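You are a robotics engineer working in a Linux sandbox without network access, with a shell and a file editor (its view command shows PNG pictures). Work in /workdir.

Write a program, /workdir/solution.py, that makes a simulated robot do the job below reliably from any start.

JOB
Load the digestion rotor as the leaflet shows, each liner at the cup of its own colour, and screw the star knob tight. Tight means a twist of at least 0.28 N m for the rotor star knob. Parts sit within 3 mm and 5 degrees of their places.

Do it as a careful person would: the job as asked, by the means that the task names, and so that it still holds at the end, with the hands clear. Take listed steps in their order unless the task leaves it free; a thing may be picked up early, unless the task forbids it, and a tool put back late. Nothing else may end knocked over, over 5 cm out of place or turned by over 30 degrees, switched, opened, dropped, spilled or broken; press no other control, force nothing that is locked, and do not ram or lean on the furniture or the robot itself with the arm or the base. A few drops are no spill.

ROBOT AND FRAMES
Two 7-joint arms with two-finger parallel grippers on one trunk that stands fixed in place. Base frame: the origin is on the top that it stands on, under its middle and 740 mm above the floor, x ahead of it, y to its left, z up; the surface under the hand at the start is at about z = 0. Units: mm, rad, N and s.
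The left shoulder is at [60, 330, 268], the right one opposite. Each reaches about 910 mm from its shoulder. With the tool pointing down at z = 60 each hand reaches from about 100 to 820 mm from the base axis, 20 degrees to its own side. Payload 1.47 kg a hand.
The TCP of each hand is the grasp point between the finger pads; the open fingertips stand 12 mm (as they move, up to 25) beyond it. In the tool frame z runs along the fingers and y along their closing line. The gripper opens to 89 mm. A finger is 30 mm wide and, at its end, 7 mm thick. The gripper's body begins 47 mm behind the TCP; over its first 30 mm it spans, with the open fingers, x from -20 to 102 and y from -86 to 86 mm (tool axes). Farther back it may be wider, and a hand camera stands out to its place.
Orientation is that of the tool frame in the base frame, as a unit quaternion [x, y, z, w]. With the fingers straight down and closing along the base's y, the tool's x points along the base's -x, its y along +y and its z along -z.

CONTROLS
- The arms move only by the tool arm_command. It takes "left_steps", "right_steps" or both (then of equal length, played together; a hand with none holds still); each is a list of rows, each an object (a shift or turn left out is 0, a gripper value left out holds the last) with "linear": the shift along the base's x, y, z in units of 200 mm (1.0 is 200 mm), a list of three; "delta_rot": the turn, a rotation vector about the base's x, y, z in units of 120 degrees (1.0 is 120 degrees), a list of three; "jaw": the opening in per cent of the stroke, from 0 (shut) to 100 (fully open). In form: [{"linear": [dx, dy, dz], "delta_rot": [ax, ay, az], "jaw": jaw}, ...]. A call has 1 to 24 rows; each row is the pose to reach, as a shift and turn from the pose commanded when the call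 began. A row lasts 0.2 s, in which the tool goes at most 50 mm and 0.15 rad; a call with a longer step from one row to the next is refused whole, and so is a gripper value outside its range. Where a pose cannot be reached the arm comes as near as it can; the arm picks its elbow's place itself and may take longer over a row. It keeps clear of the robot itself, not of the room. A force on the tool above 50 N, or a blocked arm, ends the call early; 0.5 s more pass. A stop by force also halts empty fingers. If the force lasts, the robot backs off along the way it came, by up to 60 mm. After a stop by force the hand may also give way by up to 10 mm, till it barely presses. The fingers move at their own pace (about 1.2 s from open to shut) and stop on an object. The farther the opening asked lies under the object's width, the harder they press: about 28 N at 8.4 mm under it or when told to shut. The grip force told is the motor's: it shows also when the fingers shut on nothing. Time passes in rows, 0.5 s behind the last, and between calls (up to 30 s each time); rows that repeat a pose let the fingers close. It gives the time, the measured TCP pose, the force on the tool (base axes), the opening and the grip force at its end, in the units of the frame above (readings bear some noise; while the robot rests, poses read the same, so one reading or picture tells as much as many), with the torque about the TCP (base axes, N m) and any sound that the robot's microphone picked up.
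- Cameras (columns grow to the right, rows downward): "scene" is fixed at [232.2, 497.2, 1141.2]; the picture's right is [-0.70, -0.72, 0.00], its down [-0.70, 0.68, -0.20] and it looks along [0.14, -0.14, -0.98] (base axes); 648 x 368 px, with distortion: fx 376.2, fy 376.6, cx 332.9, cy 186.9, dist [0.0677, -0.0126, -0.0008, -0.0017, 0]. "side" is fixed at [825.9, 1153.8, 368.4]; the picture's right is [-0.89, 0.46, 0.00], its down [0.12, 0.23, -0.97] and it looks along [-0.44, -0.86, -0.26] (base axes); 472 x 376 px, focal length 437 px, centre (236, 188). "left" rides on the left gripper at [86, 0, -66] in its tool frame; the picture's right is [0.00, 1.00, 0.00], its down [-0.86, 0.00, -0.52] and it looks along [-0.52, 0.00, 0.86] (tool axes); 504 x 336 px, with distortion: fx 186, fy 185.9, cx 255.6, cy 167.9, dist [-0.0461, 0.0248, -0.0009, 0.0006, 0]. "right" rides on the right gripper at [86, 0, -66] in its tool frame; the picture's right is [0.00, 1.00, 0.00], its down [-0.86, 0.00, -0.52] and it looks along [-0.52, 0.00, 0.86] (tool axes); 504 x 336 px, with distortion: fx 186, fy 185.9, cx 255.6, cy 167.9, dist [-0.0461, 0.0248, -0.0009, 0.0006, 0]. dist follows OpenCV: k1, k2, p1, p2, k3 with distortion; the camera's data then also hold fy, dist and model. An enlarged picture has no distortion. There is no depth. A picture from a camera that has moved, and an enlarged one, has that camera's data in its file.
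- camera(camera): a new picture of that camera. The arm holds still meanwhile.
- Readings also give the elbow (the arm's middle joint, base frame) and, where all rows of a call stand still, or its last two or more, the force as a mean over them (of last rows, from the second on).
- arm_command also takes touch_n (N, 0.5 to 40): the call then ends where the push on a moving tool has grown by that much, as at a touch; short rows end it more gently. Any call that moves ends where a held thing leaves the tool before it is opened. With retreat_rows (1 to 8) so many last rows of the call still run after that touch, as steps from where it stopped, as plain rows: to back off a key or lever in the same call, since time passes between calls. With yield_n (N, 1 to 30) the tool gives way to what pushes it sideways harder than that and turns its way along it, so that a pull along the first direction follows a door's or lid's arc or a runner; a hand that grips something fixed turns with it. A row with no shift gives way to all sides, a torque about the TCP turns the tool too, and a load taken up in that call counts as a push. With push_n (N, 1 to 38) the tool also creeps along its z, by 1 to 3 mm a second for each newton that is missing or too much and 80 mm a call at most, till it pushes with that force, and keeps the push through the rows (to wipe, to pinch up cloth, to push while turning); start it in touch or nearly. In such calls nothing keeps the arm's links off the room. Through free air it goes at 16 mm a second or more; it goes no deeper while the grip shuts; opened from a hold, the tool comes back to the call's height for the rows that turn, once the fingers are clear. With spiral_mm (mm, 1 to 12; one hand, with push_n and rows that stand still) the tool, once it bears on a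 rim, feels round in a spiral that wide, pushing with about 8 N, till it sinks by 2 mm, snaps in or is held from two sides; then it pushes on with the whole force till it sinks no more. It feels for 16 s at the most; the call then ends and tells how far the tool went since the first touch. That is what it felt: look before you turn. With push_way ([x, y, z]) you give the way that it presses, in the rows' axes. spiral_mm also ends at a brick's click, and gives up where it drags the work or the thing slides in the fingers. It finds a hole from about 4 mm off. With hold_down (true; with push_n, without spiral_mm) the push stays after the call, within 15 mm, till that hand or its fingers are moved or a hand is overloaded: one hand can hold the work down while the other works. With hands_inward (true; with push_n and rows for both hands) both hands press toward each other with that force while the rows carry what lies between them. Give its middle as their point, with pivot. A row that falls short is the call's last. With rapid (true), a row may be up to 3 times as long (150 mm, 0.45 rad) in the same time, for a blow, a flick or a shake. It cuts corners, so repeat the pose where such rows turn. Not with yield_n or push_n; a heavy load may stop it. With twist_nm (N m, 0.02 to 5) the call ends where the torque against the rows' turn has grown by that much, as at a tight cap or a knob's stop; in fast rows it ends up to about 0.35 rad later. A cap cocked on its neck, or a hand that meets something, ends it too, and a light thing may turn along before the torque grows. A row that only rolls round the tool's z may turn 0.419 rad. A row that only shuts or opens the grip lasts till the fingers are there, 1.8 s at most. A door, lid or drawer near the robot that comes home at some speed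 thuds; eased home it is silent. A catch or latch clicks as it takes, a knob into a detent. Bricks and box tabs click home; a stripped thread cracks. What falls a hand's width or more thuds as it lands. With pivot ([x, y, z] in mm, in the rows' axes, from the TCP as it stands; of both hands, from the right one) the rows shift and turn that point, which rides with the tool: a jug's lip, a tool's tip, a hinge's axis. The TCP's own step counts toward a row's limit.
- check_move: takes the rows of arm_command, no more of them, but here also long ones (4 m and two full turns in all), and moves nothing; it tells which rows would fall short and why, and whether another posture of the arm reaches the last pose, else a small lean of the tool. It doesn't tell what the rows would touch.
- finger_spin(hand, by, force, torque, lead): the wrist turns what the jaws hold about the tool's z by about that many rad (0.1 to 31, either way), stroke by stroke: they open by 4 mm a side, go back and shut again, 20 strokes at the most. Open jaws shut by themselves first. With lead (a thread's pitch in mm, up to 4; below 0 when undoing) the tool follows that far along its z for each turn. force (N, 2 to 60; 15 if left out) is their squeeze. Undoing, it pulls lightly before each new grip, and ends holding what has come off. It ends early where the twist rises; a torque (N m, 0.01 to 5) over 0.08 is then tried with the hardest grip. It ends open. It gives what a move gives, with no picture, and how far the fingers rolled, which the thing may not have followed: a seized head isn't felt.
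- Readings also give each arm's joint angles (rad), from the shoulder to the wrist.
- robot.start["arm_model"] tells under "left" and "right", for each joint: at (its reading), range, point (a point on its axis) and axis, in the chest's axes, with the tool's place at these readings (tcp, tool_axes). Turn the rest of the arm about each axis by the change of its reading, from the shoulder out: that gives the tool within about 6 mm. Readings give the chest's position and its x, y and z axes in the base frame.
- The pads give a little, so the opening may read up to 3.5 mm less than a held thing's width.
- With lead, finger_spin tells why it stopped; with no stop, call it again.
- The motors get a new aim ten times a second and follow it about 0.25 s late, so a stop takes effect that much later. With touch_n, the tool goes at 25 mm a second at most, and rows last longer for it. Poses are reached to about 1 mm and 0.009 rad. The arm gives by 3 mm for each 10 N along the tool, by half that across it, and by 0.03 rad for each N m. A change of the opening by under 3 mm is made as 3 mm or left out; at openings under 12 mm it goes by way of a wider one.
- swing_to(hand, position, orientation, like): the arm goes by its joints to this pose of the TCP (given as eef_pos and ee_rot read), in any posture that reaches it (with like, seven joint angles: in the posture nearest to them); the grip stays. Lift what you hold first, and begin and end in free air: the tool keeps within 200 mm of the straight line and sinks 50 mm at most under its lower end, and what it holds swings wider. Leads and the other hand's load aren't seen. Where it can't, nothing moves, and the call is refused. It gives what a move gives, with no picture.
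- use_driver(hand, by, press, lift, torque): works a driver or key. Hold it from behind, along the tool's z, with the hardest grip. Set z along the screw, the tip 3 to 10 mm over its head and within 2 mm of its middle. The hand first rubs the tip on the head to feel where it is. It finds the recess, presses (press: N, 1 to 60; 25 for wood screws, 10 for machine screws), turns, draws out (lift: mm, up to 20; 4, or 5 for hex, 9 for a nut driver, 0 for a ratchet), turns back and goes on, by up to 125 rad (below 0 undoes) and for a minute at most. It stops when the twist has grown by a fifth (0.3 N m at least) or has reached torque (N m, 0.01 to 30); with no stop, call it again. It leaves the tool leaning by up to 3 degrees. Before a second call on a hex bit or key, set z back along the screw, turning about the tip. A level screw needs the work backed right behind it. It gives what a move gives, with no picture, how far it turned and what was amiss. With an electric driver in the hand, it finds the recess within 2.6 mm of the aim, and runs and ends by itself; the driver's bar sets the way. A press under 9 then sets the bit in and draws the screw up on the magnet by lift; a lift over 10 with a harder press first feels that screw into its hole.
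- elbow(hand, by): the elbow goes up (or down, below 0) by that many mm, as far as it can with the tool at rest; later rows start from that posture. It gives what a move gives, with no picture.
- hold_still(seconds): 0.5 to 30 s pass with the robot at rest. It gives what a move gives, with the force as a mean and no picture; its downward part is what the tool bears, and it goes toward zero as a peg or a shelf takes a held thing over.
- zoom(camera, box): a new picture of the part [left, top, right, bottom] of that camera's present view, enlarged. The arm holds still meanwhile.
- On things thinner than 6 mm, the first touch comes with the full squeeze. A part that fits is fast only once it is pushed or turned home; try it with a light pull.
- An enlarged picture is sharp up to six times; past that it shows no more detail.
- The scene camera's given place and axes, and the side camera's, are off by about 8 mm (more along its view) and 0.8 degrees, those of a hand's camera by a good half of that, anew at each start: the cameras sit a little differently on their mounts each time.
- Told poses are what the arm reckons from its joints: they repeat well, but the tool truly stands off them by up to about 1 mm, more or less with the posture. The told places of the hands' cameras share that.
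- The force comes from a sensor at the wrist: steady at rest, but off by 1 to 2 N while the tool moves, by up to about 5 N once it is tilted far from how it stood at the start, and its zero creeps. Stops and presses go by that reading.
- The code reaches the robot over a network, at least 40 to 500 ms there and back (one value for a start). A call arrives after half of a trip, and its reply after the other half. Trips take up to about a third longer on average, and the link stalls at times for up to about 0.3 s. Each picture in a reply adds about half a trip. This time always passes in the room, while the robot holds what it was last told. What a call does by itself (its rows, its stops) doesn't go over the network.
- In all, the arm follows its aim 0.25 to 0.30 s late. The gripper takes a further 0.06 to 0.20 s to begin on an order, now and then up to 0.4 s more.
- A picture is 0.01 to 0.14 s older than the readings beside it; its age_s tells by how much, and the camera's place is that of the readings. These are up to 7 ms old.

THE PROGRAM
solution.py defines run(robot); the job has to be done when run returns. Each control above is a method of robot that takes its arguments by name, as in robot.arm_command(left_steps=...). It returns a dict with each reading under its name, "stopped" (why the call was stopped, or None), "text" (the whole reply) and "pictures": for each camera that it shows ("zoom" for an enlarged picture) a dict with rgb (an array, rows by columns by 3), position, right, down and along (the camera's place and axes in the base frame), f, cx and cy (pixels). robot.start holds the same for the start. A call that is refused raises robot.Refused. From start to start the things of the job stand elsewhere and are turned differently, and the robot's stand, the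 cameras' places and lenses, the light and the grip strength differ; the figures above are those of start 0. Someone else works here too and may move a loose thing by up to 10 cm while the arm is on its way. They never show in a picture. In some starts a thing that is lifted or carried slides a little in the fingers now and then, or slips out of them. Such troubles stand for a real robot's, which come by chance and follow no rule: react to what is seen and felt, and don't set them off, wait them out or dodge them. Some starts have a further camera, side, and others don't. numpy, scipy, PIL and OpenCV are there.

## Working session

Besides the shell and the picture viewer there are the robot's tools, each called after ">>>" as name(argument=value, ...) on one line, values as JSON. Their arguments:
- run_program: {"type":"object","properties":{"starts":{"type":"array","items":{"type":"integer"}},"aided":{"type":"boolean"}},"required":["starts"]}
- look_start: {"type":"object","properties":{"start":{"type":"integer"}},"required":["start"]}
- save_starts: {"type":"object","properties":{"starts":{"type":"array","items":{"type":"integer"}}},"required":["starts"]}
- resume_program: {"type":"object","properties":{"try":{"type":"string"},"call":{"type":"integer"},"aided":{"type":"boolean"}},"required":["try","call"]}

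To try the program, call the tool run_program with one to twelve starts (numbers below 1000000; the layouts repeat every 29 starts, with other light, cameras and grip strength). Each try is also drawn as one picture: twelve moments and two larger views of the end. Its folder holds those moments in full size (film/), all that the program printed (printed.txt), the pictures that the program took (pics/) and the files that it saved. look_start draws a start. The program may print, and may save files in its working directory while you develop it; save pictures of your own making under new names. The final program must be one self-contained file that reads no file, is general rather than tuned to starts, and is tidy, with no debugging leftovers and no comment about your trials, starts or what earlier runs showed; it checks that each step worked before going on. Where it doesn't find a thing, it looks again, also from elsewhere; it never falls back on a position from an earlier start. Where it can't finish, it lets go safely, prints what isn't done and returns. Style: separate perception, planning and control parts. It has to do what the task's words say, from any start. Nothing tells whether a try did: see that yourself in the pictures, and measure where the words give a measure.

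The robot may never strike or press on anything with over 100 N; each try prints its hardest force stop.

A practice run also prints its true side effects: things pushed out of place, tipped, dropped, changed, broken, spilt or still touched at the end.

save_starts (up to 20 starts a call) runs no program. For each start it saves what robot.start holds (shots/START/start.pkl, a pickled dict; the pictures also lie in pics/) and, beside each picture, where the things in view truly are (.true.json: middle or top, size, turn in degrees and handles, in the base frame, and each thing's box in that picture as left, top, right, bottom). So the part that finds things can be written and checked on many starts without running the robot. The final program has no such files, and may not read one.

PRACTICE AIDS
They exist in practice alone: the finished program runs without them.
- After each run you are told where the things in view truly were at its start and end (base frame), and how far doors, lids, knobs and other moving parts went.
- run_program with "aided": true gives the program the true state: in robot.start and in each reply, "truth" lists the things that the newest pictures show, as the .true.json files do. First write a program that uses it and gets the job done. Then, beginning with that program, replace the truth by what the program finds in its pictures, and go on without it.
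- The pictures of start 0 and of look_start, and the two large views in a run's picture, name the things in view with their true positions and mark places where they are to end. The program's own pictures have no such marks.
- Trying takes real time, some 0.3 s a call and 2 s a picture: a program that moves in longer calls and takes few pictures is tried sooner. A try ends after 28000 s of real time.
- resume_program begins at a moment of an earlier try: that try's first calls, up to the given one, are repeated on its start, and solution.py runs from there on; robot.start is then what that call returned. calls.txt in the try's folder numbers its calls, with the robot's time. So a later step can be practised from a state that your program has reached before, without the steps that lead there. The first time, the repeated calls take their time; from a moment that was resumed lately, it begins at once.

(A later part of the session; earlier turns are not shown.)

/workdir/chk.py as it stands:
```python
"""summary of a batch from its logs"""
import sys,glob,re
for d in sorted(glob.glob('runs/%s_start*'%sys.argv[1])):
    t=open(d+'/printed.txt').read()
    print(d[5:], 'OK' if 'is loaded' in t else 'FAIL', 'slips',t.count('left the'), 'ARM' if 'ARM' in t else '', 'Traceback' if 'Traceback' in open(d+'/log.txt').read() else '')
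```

>>> run_program(starts=[289,290,294,295,296,298,299,300,302,303,304,308])

```text
start 289: the program ran to its end; ended at 749 s after 457 calls; force stops 0; side effects: none; picture: runs/065_start289/film.png
truly, at the start (base frame, mm): digestion rotor middle [320.0, 174.0, 84.0], turned -133.0 degrees; pressure sleeve middle [633.0, 272.0, 42.0], turned 23.0 degrees; red banded liner middle [314.0, -170.0, 52.0], turned -180.0 degrees; liner lid middle [424.0, 506.0, 14.0], turned -124.0 degrees; pressure sleeve middle [756.0, 370.0, 42.0], turned -79.0 degrees; yellow banded liner middle [271.0, 30.0, 52.0], turned 149.0 degrees; liner lid middle [507.0, 144.0, 14.0], turned -133.0 degrees; pressure sleeve middle [403.0, 399.0, 42.0], turned 42.0 degrees; green banded liner middle [309.0, -44.0, 52.0], turned -79.0 degrees; liner lid middle [320.0, 402.0, 14.0], turned -43.0 degrees; pressure sleeve middle [529.0, 325.0, 42.0], turned -169.0 degrees; blue banded liner middle [106.0, 97.0, 52.0], turned -79.0 degrees; liner lid middle [183.0, 289.0, 14.0], turned 115.0 degrees; rotor clamping cross middle [616.0, 570.0, 15.0], turned -138.0 degrees; rotor star knob middle [206.0, -122.0, 11.0], turned 117.0 degrees; leaflet middle [577.0, 12.0, 133.0], turned -135.0 degrees
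truly, at the end (base frame, mm): digestion rotor middle [320.0, 174.0, 84.0], turned -133.0 degrees; pressure sleeve middle [322.0, 117.0, 56.0], turned -65.0 degrees; red banded liner middle [319.0, 230.0, 66.0], turned 24.0 degrees; liner lid middle [264.0, 171.0, 124.0], turned 109.0 degrees; pressure sleeve middle [376.0, 176.0, 56.0], turned 143.0 degrees; yellow banded liner middle [263.0, 172.0, 66.0], turned 59.0 degrees; liner lid middle [322.0, 117.0, 124.0], turned 170.0 degrees; pressure sleeve middle [263.0, 172.0, 56.0], turned -116.0 degrees; green banded liner middle [322.0, 117.0, 66.0], turned -78.0 degrees; liner lid middle [319.0, 230.0, 124.0], turned -21.0 degrees; pressure sleeve middle [319.0, 230.0, 56.0], turned -87.0 degrees; blue banded liner middle [376.0, 176.0, 66.0], turned -25.0 degrees; liner lid middle [376.0, 176.0, 124.0], turned 87.0 degrees; rotor clamping cross middle [320.0, 173.0, 138.0], turned 136.0 degrees; rotor star knob middle [320.0, 174.0, 164.0], turned 173.0 degrees
The rotor is loaded and the knob tightened to 0.47 N m.
real 675 s, cpu 38 s, calls 457

start 290: the program ran to its end; ended at 707 s after 462 calls; force stops 0; side effects: none; picture: runs/065_start290/film.png
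truly, at the start (base frame, mm): digestion rotor middle [406.0, 163.0, 84.0], turned 47.0 degrees; pressure sleeve middle [552.0, 249.0, 42.0], turned -98.0 degrees; red banded liner middle [303.0, 27.0, 52.0], turned 50.0 degrees; liner lid middle [488.0, 283.0, 14.0], turned -3.0 degrees; pressure sleeve middle [302.0, 374.0, 42.0], turned -142.0 degrees; yellow banded liner middle [229.0, 87.0, 52.0], turned -11.0 degrees; liner lid middle [419.0, 478.0, 14.0], turned 6.0 degrees; pressure sleeve middle [450.0, 351.0, 42.0], turned -161.0 degrees; green banded liner middle [277.0, -40.0, 52.0], turned -52.0 degrees; liner lid middle [206.0, 327.0, 14.0], turned 115.0 degrees; pressure sleeve middle [725.0, 315.0, 42.0], turned -88.0 degrees; blue banded liner middle [143.0, 120.0, 52.0], turned 31.0 degrees; liner lid middle [280.0, 224.0, 14.0], turned 34.0 degrees; rotor clamping cross middle [706.0, 495.0, 15.0], turned 27.0 degrees; rotor star knob middle [183.0, -108.0, 11.0], turned 150.0 degrees; leaflet middle [552.0, -7.0, 133.0], turned -137.0 degrees
truly, at the end (base frame, mm): digestion rotor middle [406.0, 163.0, 84.0], turned 47.0 degrees; pressure sleeve middle [462.0, 164.0, 56.0], turned -96.0 degrees; red banded liner middle [409.0, 106.0, 66.0], turned 45.0 degrees; liner lid middle [351.0, 160.0, 124.0], turned -121.0 degrees; pressure sleeve middle [409.0, 106.0, 56.0], turned 122.0 degrees; yellow banded liner middle [462.0, 164.0, 66.0], turned 35.0 degrees; liner lid middle [405.0, 219.0, 124.0], turned 28.0 degrees; pressure sleeve middle [350.0, 160.0, 56.0], turned 31.0 degrees; green banded liner middle [405.0, 219.0, 66.0], turned 64.0 degrees; liner lid middle [463.0, 164.0, 124.0], turned 97.0 degrees; pressure sleeve middle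 [404.0, 219.0, 56.0], turned 74.0 degrees; blue banded liner middle [350.0, 160.0, 66.0], turned -40.0 degrees; liner lid middle [409.0, 106.0, 124.0], turned 77.0 degrees; rotor clamping cross middle [407.0, 162.0, 138.0], turned -43.0 degrees; rotor star knob middle [406.0, 163.0, 164.0], turned -155.0 degrees
sleeve at the blue cup: a move was stopped: stopped in row 9 (left hand): the held thing left the tool; the commanded pose is now the measured one
The rotor is loaded and the knob tightened to 0.45 N m.
real 624 s, cpu 40 s, calls 462

start 294: the program ran to its end; ended at 727 s after 485 calls; force stops 0; side effects: none; picture: runs/065_start294/film.png
truly, at the start (base frame, mm): digestion rotor middle [263.0, 273.0, 84.0], turned 152.0 degrees; pressure sleeve middle [559.0, 261.0, 42.0], turned 129.0 degrees; red banded liner middle [95.0, -30.0, 52.0], turned 14.0 degrees; liner lid middle [455.0, 187.0, 14.0], turned -34.0 degrees; pressure sleeve middle [481.0, 125.0, 42.0], turned -132.0 degrees; yellow banded liner middle [140.0, 132.0, 52.0], turned 84.0 degrees; liner lid middle [489.0, 237.0, 14.0], turned -40.0 degrees; pressure sleeve middle [414.0, 477.0, 42.0], turned -141.0 degrees; green banded liner middle [277.0, -21.0, 52.0], turned -131.0 degrees; liner lid middle [402.0, 68.0, 14.0], turned -89.0 degrees; pressure sleeve middle [345.0, 119.0, 42.0], turned 149.0 degrees; blue banded liner middle [175.0, 21.0, 52.0], turned -97.0 degrees; liner lid middle [204.0, 83.0, 14.0], turned -169.0 degrees; rotor clamping cross middle [502.0, 378.0, 15.0], turned 25.0 degrees; rotor star knob middle [158.0, -89.0, 11.0], turned -35.0 degrees; leaflet middle [486.0, -56.0, 133.0], turned -136.0 degrees
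truly, at the end (base frame, mm): digestion rotor middle [263.0, 273.0, 84.0], turned 151.0 degrees; pressure sleeve middle [210.0, 257.0, 56.0], turned 26.0 degrees; red banded liner middle [318.0, 289.0, 66.0], turned 28.0 degrees; liner lid middle [317.0, 288.0, 124.0], turned -27.0 degrees; pressure sleeve middle [279.0, 219.0, 56.0], turned -175.0 degrees; yellow banded liner middle [247.0, 327.0, 66.0], turned -134.0 degrees; liner lid middle [280.0, 218.0, 124.0], turned -53.0 degrees; pressure sleeve middle [317.0, 289.0, 56.0], turned 170.0 degrees; green banded liner middle [210.0, 256.0, 66.0], turned 144.0 degrees; liner lid middle [210.0, 257.0, 124.0], turned -172.0 degrees; pressure sleeve middle [247.0, 327.0, 56.0], turned -105.0 degrees; blue banded liner middle [279.0, 219.0, 66.0], turned -66.0 degrees; liner lid middle [247.0, 327.0, 124.0], turned -83.0 degrees; rotor clamping cross middle [263.0, 273.0, 138.0], turned -28.0 degrees; rotor star knob middle [263.0, 273.0, 164.0], turned 33.0 degrees
liner at the red cup: a move was stopped: stopped in row 5 (left hand): the held thing left the tool; the commanded pose is now the measured one
The rotor is loaded and the knob tightened to 0.49 N m.
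real 722 s, cpu 62 s, calls 485

start 295: the program ran to its end; ended at 1051 s after 549 calls; force stops 0; side effects: none; picture: runs/065_start295/film.png
truly, at the start (base frame, mm): digestion rotor middle [273.0, 273.0, 84.0], turned -37.0 degrees; pressure sleeve middle [444.0, 191.0, 42.0], turned -41.0 degrees; red banded liner middle [299.0, -135.0, 52.0], turned 17.0 degrees; liner lid middle [495.0, 394.0, 14.0], turned 142.0 degrees; pressure sleeve middle [394.0, 420.0, 42.0], turned -157.0 degrees; yellow banded liner middle [230.0, 16.0, 52.0], turned -136.0 degrees; liner lid middle [414.0, 100.0, 14.0], turned 135.0 degrees; pressure sleeve middle [476.0, 303.0, 42.0], turned -126.0 degrees; green banded liner middle [341.0, 24.0, 52.0], turned 2.0 degrees; liner lid middle [366.0, 147.0, 14.0], turned -35.0 degrees; pressure sleeve middle [736.0, 240.0, 42.0], turned 134.0 degrees; blue banded liner middle [182.0, -25.0, 52.0], turned 49.0 degrees; liner lid middle [117.0, 193.0, 14.0], turned -104.0 degrees; rotor clamping cross middle [760.0, 418.0, 15.0], turned 116.0 degrees; rotor star knob middle [162.0, -134.0, 11.0], turned 6.0 degrees; leaflet middle [547.0, 14.0, 133.0], turned -137.0 degrees
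truly, at the end (base frame, mm): digestion rotor middle [273.0, 273.0, 84.0], turned -37.0 degrees; pressure sleeve middle [328.0, 280.0, 56.0], turned -137.0 degrees; red banded liner middle [218.0, 265.0, 66.0], turned -63.0 degrees; liner lid middle [280.0, 217.0, 124.0], turned 100.0 degrees; pressure sleeve middle [218.0, 265.0, 56.0], turned 101.0 degrees; yellow banded liner middle [280.0, 217.0, 66.0], turned -132.0 degrees; liner lid middle [218.0, 266.0, 124.0], turned 49.0 degrees; pressure sleeve middle [280.0, 217.0, 56.0], turned 151.0 degrees; green banded liner middle [328.0, 280.0, 66.0], turned 41.0 degrees; liner lid middle [266.0, 329.0, 124.0], turned 33.0 degrees; pressure sleeve middle [266.0, 329.0, 56.0], turned 89.0 degrees; blue banded liner middle [266.0, 329.0, 66.0], turned -143.0 degrees; liner lid middle [329.0, 280.0, 124.0], turned -56.0 degrees; rotor clamping cross middle [273.0, 273.0, 138.0], turned -128.0 degrees; rotor star knob middle [273.0, 273.0, 164.0], turned 74.0 degrees
sleeve at the red cup: a move was stopped: stopped in row 8 (left hand): the held thing left the tool; the commanded pose is now the measured one
The rotor is loaded and the knob tightened to 0.50 N m.
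real 928 s, cpu 99 s, calls 549

start 296: the program ran to its end; ended at 775 s after 460 calls; force stops 0; side effects: none; picture: runs/065_start296/film.png
truly, at the start (base frame, mm): digestion rotor middle [333.0, 281.0, 84.0], turned -4.0 degrees; pressure sleeve middle [94.0, 245.0, 42.0], turned 168.0 degrees; red banded liner middle [402.0, 52.0, 52.0], turned -44.0 degrees; liner lid middle [201.0, 568.0, 14.0], turned 46.0 degrees; pressure sleeve middle [166.0, 312.0, 42.0], turned -7.0 degrees; yellow banded liner middle [337.0, 112.0, 52.0], turned -136.0 degrees; liner lid middle [163.0, 227.0, 14.0], turned 8.0 degrees; pressure sleeve middle [258.0, 460.0, 42.0], turned -120.0 degrees; green banded liner middle [405.0, 137.0, 52.0], turned -53.0 degrees; liner lid middle [71.0, 154.0, 14.0], turned 60.0 degrees; pressure sleeve middle [510.0, 554.0, 42.0], turned -63.0 degrees; blue banded liner middle [268.0, 60.0, 52.0], turned -174.0 degrees; liner lid middle [457.0, -62.0, 14.0], turned 103.0 degrees; rotor clamping cross middle [248.0, 680.0, 15.0], turned -89.0 degrees; rotor star knob middle [230.0, -28.0, 11.0], turned -87.0 degrees; weighing paper box middle [628.0, -320.0, 25.0], turned -84.0 degrees
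truly, at the end (base frame, mm): digestion rotor middle [333.0, 281.0, 84.0], turned -4.0 degrees; pressure sleeve middle [375.0, 318.0, 56.0], turned -110.0 degrees; red banded liner middle [290.0, 244.0, 66.0], turned -104.0 degrees; liner lid middle [297.0, 324.0, 124.0], turned 37.0 degrees; pressure sleeve middle [369.0, 239.0, 56.0], turned -15.0 degrees; yellow banded liner middle [369.0, 239.0, 66.0], turned -106.0 degrees; liner lid middle [370.0, 239.0, 124.0], turned 39.0 degrees; pressure sleeve middle [297.0, 324.0, 56.0], turned -59.0 degrees; green banded liner middle [375.0, 318.0, 66.0], turned -15.0 degrees; liner lid middle [375.0, 318.0, 124.0], turned 131.0 degrees; pressure sleeve middle [290.0, 244.0, 56.0], turned 138.0 degrees; blue banded liner middle [297.0, 324.0, 66.0], turned -31.0 degrees; liner lid middle [291.0, 244.0, 124.0], turned 64.0 degrees; rotor clamping cross middle [334.0, 281.0, 138.0], turned 176.0 degrees; rotor star knob middle [333.0, 281.0, 164.0], turned -31.0 degrees
The rotor is loaded and the knob tightened to 0.46 N m.
real 658 s, cpu 41 s, calls 460

start 298: the program ran to its end; ended at 742 s after 478 calls; force stops 0; side effects: none; picture: runs/065_start298/film.png
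truly, at the start (base frame, mm): digestion rotor middle [348.0, 206.0, 84.0], turned -131.0 degrees; pressure sleeve middle [118.0, 213.0, 42.0], turned -32.0 degrees; red banded liner middle [194.0, -61.0, 52.0], turned -132.0 degrees; liner lid middle [665.0, 344.0, 14.0], turned -56.0 degrees; pressure sleeve middle [557.0, 395.0, 42.0], turned -90.0 degrees; yellow banded liner middle [232.0, 129.0, 52.0], turned -71.0 degrees; liner lid middle [324.0, 31.0, 14.0], turned -73.0 degrees; pressure sleeve middle [401.0, 413.0, 42.0], turned -140.0 degrees; green banded liner middle [247.0, 20.0, 52.0], turned 179.0 degrees; liner lid middle [56.0, 157.0, 14.0], turned -169.0 degrees; pressure sleeve middle [409.0, 62.0, 42.0], turned -27.0 degrees; blue banded liner middle [135.0, 83.0, 52.0], turned -71.0 degrees; liner lid middle [313.0, -44.0, 14.0], turned -142.0 degrees; rotor clamping cross middle [738.0, 529.0, 15.0], turned -93.0 degrees; rotor star knob middle [45.0, -79.0, 11.0], turned 40.0 degrees; leaflet middle [553.0, 2.0, 133.0], turned -133.0 degrees
truly, at the end (base frame, mm): digestion rotor middle [348.0, 206.0, 84.0], turned -131.0 degrees; pressure sleeve middle [404.0, 210.0, 56.0], turned 12.0 degrees; red banded liner middle [345.0, 263.0, 66.0], turned 5.0 degrees; liner lid middle [293.0, 202.0, 124.0], turned -152.0 degrees; pressure sleeve middle [352.0, 151.0, 56.0], turned -156.0 degrees; yellow banded liner middle [293.0, 202.0, 66.0], turned -167.0 degrees; liner lid middle [352.0, 150.0, 124.0], turned -60.0 degrees; pressure sleeve middle [293.0, 203.0, 56.0], turned 64.0 degrees; green banded liner middle [352.0, 150.0, 66.0], turned -180.0 degrees; liner lid middle [404.0, 210.0, 124.0], turned -126.0 degrees; pressure sleeve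 middle [345.0, 263.0, 56.0], turned 17.0 degrees; blue banded liner middle [405.0, 210.0, 66.0], turned -21.0 degrees; liner lid middle [345.0, 262.0, 124.0], turned -29.0 degrees; rotor clamping cross middle [349.0, 206.0, 138.0], turned 139.0 degrees; rotor star knob middle [348.0, 206.0, 164.0], turned 91.0 degrees
The rotor is loaded and the knob tightened to 0.47 N m.
real 649 s, cpu 39 s, calls 478

start 299: the program ran to its end; ended at 1268 s after 683 calls; force stops 0; side effects: none; picture: runs/065_start299/film.png
truly, at the start (base frame, mm): digestion rotor middle [308.0, 208.0, 84.0], turned -147.0 degrees; pressure sleeve middle [565.0, 362.0, 42.0], turned -98.0 degrees; red banded liner middle [275.0, -99.0, 52.0], turned 28.0 degrees; liner lid middle [460.0, 517.0, 14.0], turned -128.0 degrees; pressure sleeve middle [453.0, 329.0, 42.0], turned 44.0 degrees; yellow banded liner middle [251.0, 24.0, 52.0], turned -151.0 degrees; liner lid middle [458.0, 121.0, 14.0], turned -163.0 degrees; pressure sleeve middle [661.0, 366.0, 42.0], turned 56.0 degrees; green banded liner middle [183.0, -18.0, 52.0], turned 132.0 degrees; liner lid middle [500.0, 267.0, 14.0], turned -18.0 degrees; pressure sleeve middle [591.0, 244.0, 42.0], turned -125.0 degrees; blue banded liner middle [75.0, 69.0, 52.0], turned 107.0 degrees; liner lid middle [148.0, 107.0, 14.0], turned 155.0 degrees; rotor clamping cross middle [628.0, 541.0, 15.0], turned 156.0 degrees; rotor star knob middle [89.0, -160.0, 11.0], turned -6.0 degrees; leaflet middle [557.0, 0.0, 133.0], turned -135.0 degrees
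truly, at the end (base frame, mm): digestion rotor middle [307.0, 207.0, 84.0], turned -149.0 degrees; pressure sleeve middle [320.0, 262.0, 56.0], turned 14.0 degrees; red banded liner middle [321.0, 262.0, 66.0], turned -78.0 degrees; liner lid middle [321.0, 261.0, 124.0], turned -143.0 degrees; pressure sleeve middle [252.0, 221.0, 56.0], turned -113.0 degrees; yellow banded liner middle [252.0, 221.0, 66.0], turned 107.0 degrees; liner lid middle [252.0, 220.0, 124.0], turned 62.0 degrees; pressure sleeve middle [292.0, 152.0, 56.0], turned -54.0 degrees; green banded liner middle [292.0, 152.0, 66.0], turned 135.0 degrees; liner lid middle [292.0, 152.0, 124.0], turned -53.0 degrees; pressure sleeve middle [361.0, 193.0, 56.0], turned -130.0 degrees; blue banded liner middle [362.0, 193.0, 66.0], turned 174.0 degrees; liner lid middle [361.0, 193.0, 124.0], turned -128.0 degrees; rotor clamping cross middle [307.0, 207.0, 138.0], turned 121.0 degrees; rotor star knob middle [307.0, 207.0, 164.0], turned -25.0 degrees
sleeve at the yellow cup: a move was stopped: stopped in row 5 (left hand): the held thing left the tool; the commanded pose is now the measured one
sleeve at the red cup: a move was stopped: stopped in row 12 (left hand): the held thing left the tool; the commanded pose is now the measured one
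sleeve at the red cup: the part is not in its seat
sleeve at the red cup: a move was stopped: stopped in row 7 (left hand): the held thing left the tool; the commanded pose is now the measured one
liner at the red cup: a move was stopped: stopped in row 10 (left hand): the held thing left the tool; the commanded pose is now the measured one
liner at the red cup: the part has slid in the fingers
lid at the blue cup: the part is no longer where it was
The rotor is loaded and the knob tightened to 0.45 N m.
real 1040 s, cpu 111 s, calls 683

start 300: the program ran to its end; ended at 863 s after 500 calls; force stops 0; side effects: none; picture: runs/065_start300/film.png
truly, at the start (base frame, mm): digestion rotor middle [269.0, -314.0, 84.0], turned -85.0 degrees; pressure sleeve middle [55.0, -191.0, 42.0], turned -14.0 degrees; red banded liner middle [517.0, -553.0, 52.0], turned 91.0 degrees; liner lid middle [480.0, 27.0, 14.0], turned 24.0 degrees; pressure sleeve middle [441.0, -254.0, 42.0], turned -38.0 degrees; yellow banded liner middle [328.0, -488.0, 52.0], turned -135.0 degrees; liner lid middle [119.0, -125.0, 14.0], turned 67.0 degrees; pressure sleeve middle [402.0, -151.0, 42.0], turned -97.0 degrees; green banded liner middle [408.0, -521.0, 52.0], turned -69.0 degrees; liner lid middle [407.0, -408.0, 14.0], turned -27.0 degrees; pressure sleeve middle [222.0, -75.0, 42.0], turned 65.0 degrees; blue banded liner middle [246.0, -536.0, 52.0], turned -107.0 degrees; liner lid middle [245.0, -605.0, 14.0], turned 75.0 degrees; rotor clamping cross middle [142.0, 83.0, 15.0], turned -20.0 degrees; rotor star knob middle [449.0, -665.0, 11.0], turned 23.0 degrees; leaflet middle [592.0, -295.0, 133.0], turned -92.0 degrees
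truly, at the end (base frame, mm): digestion rotor middle [269.0, -314.0, 84.0], turned -85.0 degrees; pressure sleeve middle [312.0, -350.0, 56.0], turned -114.0 degrees; red banded liner middle [226.0, -277.0, 66.0], turned -89.0 degrees; liner lid middle [232.0, -357.0, 124.0], turned -76.0 degrees; pressure sleeve middle [305.0, -271.0, 56.0], turned -49.0 degrees; yellow banded liner middle [232.0, -357.0, 66.0], turned 138.0 degrees; liner lid middle [312.0, -350.0, 124.0], turned -14.0 degrees; pressure sleeve middle [232.0, -357.0, 56.0], turned 124.0 degrees; green banded liner middle [312.0, -350.0, 66.0], turned -49.0 degrees; liner lid middle [305.0, -271.0, 124.0], turned 4.0 degrees; pressure sleeve middle [226.0, -277.0, 56.0], turned 115.0 degrees; blue banded liner middle [305.0, -271.0, 66.0], turned -47.0 degrees; liner lid middle [226.0, -277.0, 124.0], turned -145.0 degrees; rotor clamping cross middle [268.0, -314.0, 138.0], turned -85.0 degrees; rotor star knob middle [269.0, -314.0, 164.0], turned 88.0 degrees
The rotor is loaded and the knob tightened to 0.46 N m.
real 782 s, cpu 73 s, calls 500

start 302: the program ran to its end; ended at 777 s after 459 calls; force stops 0; side effects: none; picture: runs/065_start302/film.png
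truly, at the start (base frame, mm): digestion rotor middle [253.0, 204.0, 84.0], turned -66.0 degrees; pressure sleeve middle [377.0, 88.0, 42.0], turned 38.0 degrees; red banded liner middle [162.0, -63.0, 52.0], turned -68.0 degrees; liner lid middle [370.0, 355.0, 14.0], turned 99.0 degrees; pressure sleeve middle [446.0, 234.0, 42.0], turned -117.0 degrees; yellow banded liner middle [196.0, -14.0, 52.0], turned 60.0 degrees; liner lid middle [563.0, 280.0, 14.0], turned 94.0 degrees; pressure sleeve middle [471.0, 166.0, 42.0], turned 122.0 degrees; green banded liner middle [322.0, -31.0, 52.0], turned -64.0 degrees; liner lid middle [192.0, 413.0, 14.0], turned -52.0 degrees; pressure sleeve middle [450.0, 445.0, 42.0], turned -35.0 degrees; blue banded liner middle [252.0, -96.0, 52.0], turned -78.0 degrees; liner lid middle [86.0, 147.0, 14.0], turned -91.0 degrees; rotor clamping cross middle [606.0, 464.0, 15.0], turned -144.0 degrees; rotor star knob middle [35.0, -132.0, 11.0], turned -67.0 degrees; leaflet middle [511.0, -62.0, 133.0], turned -135.0 degrees
truly, at the end (base frame, mm): digestion rotor middle [253.0, 204.0, 84.0], turned -66.0 degrees; pressure sleeve middle [305.0, 183.0, 56.0], turned 56.0 degrees; red banded liner middle [201.0, 225.0, 66.0], turned 34.0 degrees; liner lid middle [202.0, 224.0, 124.0], turned -22.0 degrees; pressure sleeve middle [201.0, 225.0, 56.0], turned -118.0 degrees; yellow banded liner middle [233.0, 152.0, 66.0], turned 56.0 degrees; liner lid middle [274.0, 256.0, 124.0], turned 103.0 degrees; pressure sleeve middle [274.0, 256.0, 56.0], turned 170.0 degrees; green banded liner middle [305.0, 183.0, 66.0], turned -32.0 degrees; liner lid middle [305.0, 183.0, 124.0], turned -114.0 degrees; pressure sleeve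 middle [233.0, 152.0, 56.0], turned -127.0 degrees; blue banded liner middle [274.0, 256.0, 66.0], turned 19.0 degrees; liner lid middle [233.0, 152.0, 124.0], turned -61.0 degrees; rotor clamping cross middle [253.0, 204.0, 138.0], turned -156.0 degrees; rotor star knob middle [253.0, 204.0, 164.0], turned 90.0 degrees
The rotor is loaded and the knob tightened to 0.46 N m.
real 740 s, cpu 70 s, calls 459

start 303: the program ran to its end; ended at 810 s after 486 calls; force stops 0; side effects: none; picture: runs/065_start303/film.png
truly, at the start (base frame, mm): digestion rotor middle [184.0, 174.0, 84.0], turned -47.0 degrees; pressure sleeve middle [436.0, 273.0, 42.0], turned -38.0 degrees; red banded liner middle [231.0, -88.0, 52.0], turned -71.0 degrees; liner lid middle [347.0, 413.0, 14.0], turned -135.0 degrees; pressure sleeve middle [334.0, 248.0, 42.0], turned -47.0 degrees; yellow banded liner middle [157.0, -48.0, 52.0], turned -114.0 degrees; liner lid middle [386.0, 98.0, 14.0], turned 175.0 degrees; pressure sleeve middle [372.0, 319.0, 42.0], turned -129.0 degrees; green banded liner middle [308.0, -9.0, 52.0], turned 38.0 degrees; liner lid middle [168.0, -135.0, 14.0], turned -97.0 degrees; pressure sleeve middle [584.0, 238.0, 42.0], turned -116.0 degrees; blue banded liner middle [85.0, 39.0, 52.0], turned 34.0 degrees; liner lid middle [242.0, 10.0, 14.0], turned -77.0 degrees; rotor clamping cross middle [554.0, 485.0, 15.0], turned -64.0 degrees; rotor star knob middle [97.0, -104.0, 11.0], turned 11.0 degrees; leaflet middle [500.0, -44.0, 133.0], turned -133.0 degrees
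truly, at the end (base frame, mm): digestion rotor middle [184.0, 174.0, 84.0], turned -47.0 degrees; pressure sleeve middle [182.0, 118.0, 56.0], turned -81.0 degrees; red banded liner middle [128.0, 176.0, 66.0], turned -178.0 degrees; liner lid middle [240.0, 171.0, 124.0], turned 172.0 degrees; pressure sleeve middle [187.0, 229.0, 56.0], turned 31.0 degrees; yellow banded liner middle [181.0, 118.0, 66.0], turned -97.0 degrees; liner lid middle [128.0, 175.0, 124.0], turned 82.0 degrees; pressure sleeve middle [240.0, 171.0, 56.0], turned -161.0 degrees; green banded liner middle [239.0, 171.0, 66.0], turned 68.0 degrees; liner lid middle [181.0, 118.0, 124.0], turned -100.0 degrees; pressure sleeve middle [128.0, 176.0, 56.0], turned 71.0 degrees; blue banded liner middle [186.0, 229.0, 66.0], turned -108.0 degrees; liner lid middle [186.0, 229.0, 124.0], turned 10.0 degrees; rotor clamping cross middle [184.0, 173.0, 138.0], turned -137.0 degrees; rotor star knob middle [184.0, 174.0, 164.0], turned 25.0 degrees
The rotor is loaded and the knob tightened to 0.44 N m.
real 753 s, cpu 62 s, calls 486

start 304: the program ran to its end; ended at 798 s after 446 calls; force stops 0; side effects: none; picture: runs/065_start304/film.png
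truly, at the start (base frame, mm): digestion rotor middle [355.0, -229.0, 84.0], turned -51.0 degrees; pressure sleeve middle [59.0, -202.0, 42.0], turned 25.0 degrees; red banded liner middle [707.0, -241.0, 52.0], turned -88.0 degrees; liner lid middle [433.0, -92.0, 14.0], turned -166.0 degrees; pressure sleeve middle [281.0, -65.0, 42.0], turned 150.0 degrees; yellow banded liner middle [470.0, -328.0, 52.0], turned -174.0 degrees; liner lid middle [246.0, -374.0, 14.0], turned -35.0 degrees; pressure sleeve middle [234.0, -141.0, 42.0], turned 5.0 degrees; green banded liner middle [540.0, -242.0, 52.0], turned -41.0 degrees; liner lid middle [632.0, -292.0, 14.0], turned -59.0 degrees; pressure sleeve middle [177.0, -38.0, 42.0], turned -112.0 degrees; blue banded liner middle [554.0, -372.0, 52.0], turned -147.0 degrees; liner lid middle [402.0, -405.0, 14.0], turned 143.0 degrees; rotor clamping cross middle [162.0, 133.0, 15.0], turned 85.0 degrees; rotor star knob middle [698.0, -458.0, 11.0], turned -10.0 degrees; leaflet middle [564.0, 0.0, 133.0], turned -44.0 degrees
truly, at the end (base frame, mm): digestion rotor middle [355.0, -229.0, 84.0], turned -52.0 degrees; pressure sleeve middle [411.0, -235.0, 56.0], turned -40.0 degrees; red banded liner middle [300.0, -223.0, 66.0], turned 8.0 degrees; liner lid middle [349.0, -285.0, 124.0], turned 138.0 degrees; pressure sleeve middle [300.0, -223.0, 56.0], turned -117.0 degrees; yellow banded liner middle [349.0, -285.0, 66.0], turned 119.0 degrees; liner lid middle [411.0, -235.0, 124.0], turned -1.0 degrees; pressure sleeve middle [362.0, -173.0, 56.0], turned 9.0 degrees; green banded liner middle [411.0, -235.0, 66.0], turned -36.0 degrees; liner lid middle [300.0, -223.0, 124.0], turned 56.0 degrees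; pressure sleeve middle [349.0, -284.0, 56.0], turned 114.0 degrees; blue banded liner middle [362.0, -173.0, 66.0], turned -94.0 degrees; liner lid middle [362.0, -173.0, 124.0], turned -173.0 degrees; rotor clamping cross middle [356.0, -229.0, 138.0], turned 129.0 degrees; rotor star knob middle [355.0, -229.0, 164.0], turned 33.0 degrees
The rotor is loaded and the knob tightened to 0.45 N m.
real 651 s, cpu 36 s, calls 446

start 308: the program ran to its end; ended at 814 s after 467 calls; force stops 0; side effects: none; picture: runs/065_start308/film.png
truly, at the start (base frame, mm): digestion rotor middle [382.0, 139.0, 84.0], turned -37.0 degrees; pressure sleeve middle [224.0, 283.0, 42.0], turned 58.0 degrees; red banded liner middle [272.0, -83.0, 52.0], turned -160.0 degrees; liner lid middle [356.0, 366.0, 14.0], turned -7.0 degrees; pressure sleeve middle [562.0, 229.0, 42.0], turned 75.0 degrees; yellow banded liner middle [235.0, 200.0, 52.0], turned 23.0 degrees; liner lid middle [473.0, 259.0, 14.0], turned -88.0 degrees; pressure sleeve middle [487.0, 626.0, 42.0], turned -175.0 degrees; green banded liner middle [269.0, -8.0, 52.0], turned 144.0 degrees; liner lid middle [153.0, 221.0, 14.0], turned -77.0 degrees; pressure sleeve middle [614.0, 368.0, 42.0], turned 51.0 degrees; blue banded liner middle [166.0, 66.0, 52.0], turned -108.0 degrees; liner lid middle [206.0, -136.0, 14.0], turned -53.0 degrees; rotor clamping cross middle [477.0, 425.0, 15.0], turned 162.0 degrees; rotor star knob middle [108.0, 131.0, 11.0], turned -105.0 degrees; leaflet middle [544.0, -25.0, 133.0], turned -136.0 degrees
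truly, at the end (base frame, mm): digestion rotor middle [382.0, 139.0, 84.0], turned -37.0 degrees; pressure sleeve middle [438.0, 147.0, 56.0], turned 5.0 degrees; red banded liner middle [328.0, 130.0, 66.0], turned 116.0 degrees; liner lid middle [328.0, 130.0, 124.0], turned -118.0 degrees; pressure sleeve middle [390.0, 83.0, 56.0], turned 44.0 degrees; yellow banded liner middle [390.0, 83.0, 66.0], turned -3.0 degrees; liner lid middle [374.0, 194.0, 124.0], turned -49.0 degrees; pressure sleeve middle [374.0, 194.0, 56.0], turned -107.0 degrees; green banded liner middle [438.0, 147.0, 66.0], turned -174.0 degrees; liner lid middle [439.0, 147.0, 124.0], turned -59.0 degrees; pressure sleeve middle [327.0, 130.0, 56.0], turned -111.0 degrees; blue banded liner middle [374.0, 194.0, 66.0], turned 33.0 degrees; liner lid middle [391.0, 83.0, 124.0], turned -14.0 degrees; rotor clamping cross middle [383.0, 139.0, 138.0], turned 143.0 degrees; rotor star knob middle [382.0, 139.0, 164.0], turned 25.0 degrees
The rotor is loaded and the knob tightened to 0.46 N m.
real 678 s, cpu 42 s, calls 467
```

```bash
cd /workdir && ls && ls runs | tail -30 && wc -l src/*.py solution.py && python3 chk.py 065 2>&1 | tail -40
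```

```text
__pycache__
build.py
built.py
chk.py
d0.npy
dev_drop.py
dev_exp.py
dev_log.py
dev_resume.py
dev_wary.py
dev_x.py
devlib.py
droplib.py
e1.py
e2.py
e3.py
e4.py
ed.py
exp_arg.txt
explore_lib.py
final_candidate.py
final_v1.py
fitdev.py
kin_test.py
lg.sh
lint.py
m1.py
m2.py
m3.py
m4.py
m5.py
m6.py
m7.py
m8.py
main.py
meas.py
mk_resume.py
o2
o4.txt
o7.txt
p1.py
p2.py
p3.py
p4.py
p5.py
p6.py
p7.py
pics
plot_layouts.py
runs
sheet.py
shots
show.sh
slides.py
slips.sh
sol_dev.py
solution.py
src
src_bak1
src_bak10
src_bak11
src_bak12
src_bak13
src_bak2
src_bak3
src_bak4
src_bak5
src_bak6
src_bak7
src_bak8
src_bak9
start0
t_152.py
t_152b.py
t_153.py
t_284.py
t_284b.py
t_6.py
t_cal.py
t_clear.py
t_col.py
t_conf.py
t_cross.py
t_cup.py
t_dbg.py
t_det.py
t_dev.py
t_elbow.py
t_expo.py
t_fall.py
t_fall2.py
t_far.py
t_geo.py
t_h2.py
t_h3.py
t_held.py
t_hue.py
t_knob.py
t_knob2.py
t_knob3.py
t_lid.py
t_lid2.py
t_lid3.py
t_lid4.py
t_mast.py
t_near.py
t_open.py
t_park.py
t_plan.py
t_reach.py
t_reach2.py
t_reach3.py
t_reach4.py
t_right.py
t_room.py
t_rot.py
t_self.py
t_seq.py
t_six.py
t_swing.py
t_swing2.py
t_thru.py
truth.py
view
059_start246
059_start250
059_start253
059_start258
061_start238
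062_start262
062_start263
062_start264
062_start268
062_start272
062_start276
062_start277
062_start278
062_start283
062_start284
062_start286
062_start288
064_start284
065_start289
065_start290
065_start294
065_start295
065_start296
065_start298
065_start299
065_start300
065_start302
065_start303
065_start304
065_start308
   252 src/a_head.py
   211 src/b_perception.py
   502 src/c_outline.py
   427 src/e_planning.py
   281 src/g_control.py
   965 src/i_job.py
  2695 solution.py
  5333 total
065_start289 OK slips 0  
065_start290 OK slips 1  
065_start294 OK slips 1  
065_start295 OK slips 1  
065_start296 OK slips 0  
065_start298 OK slips 0  
065_start299 OK slips 4  
065_start300 OK slips 0  
065_start302 OK slips 0  
065_start303 OK slips 0  
065_start304 OK slips 0  
065_start308 OK slips 0  
```

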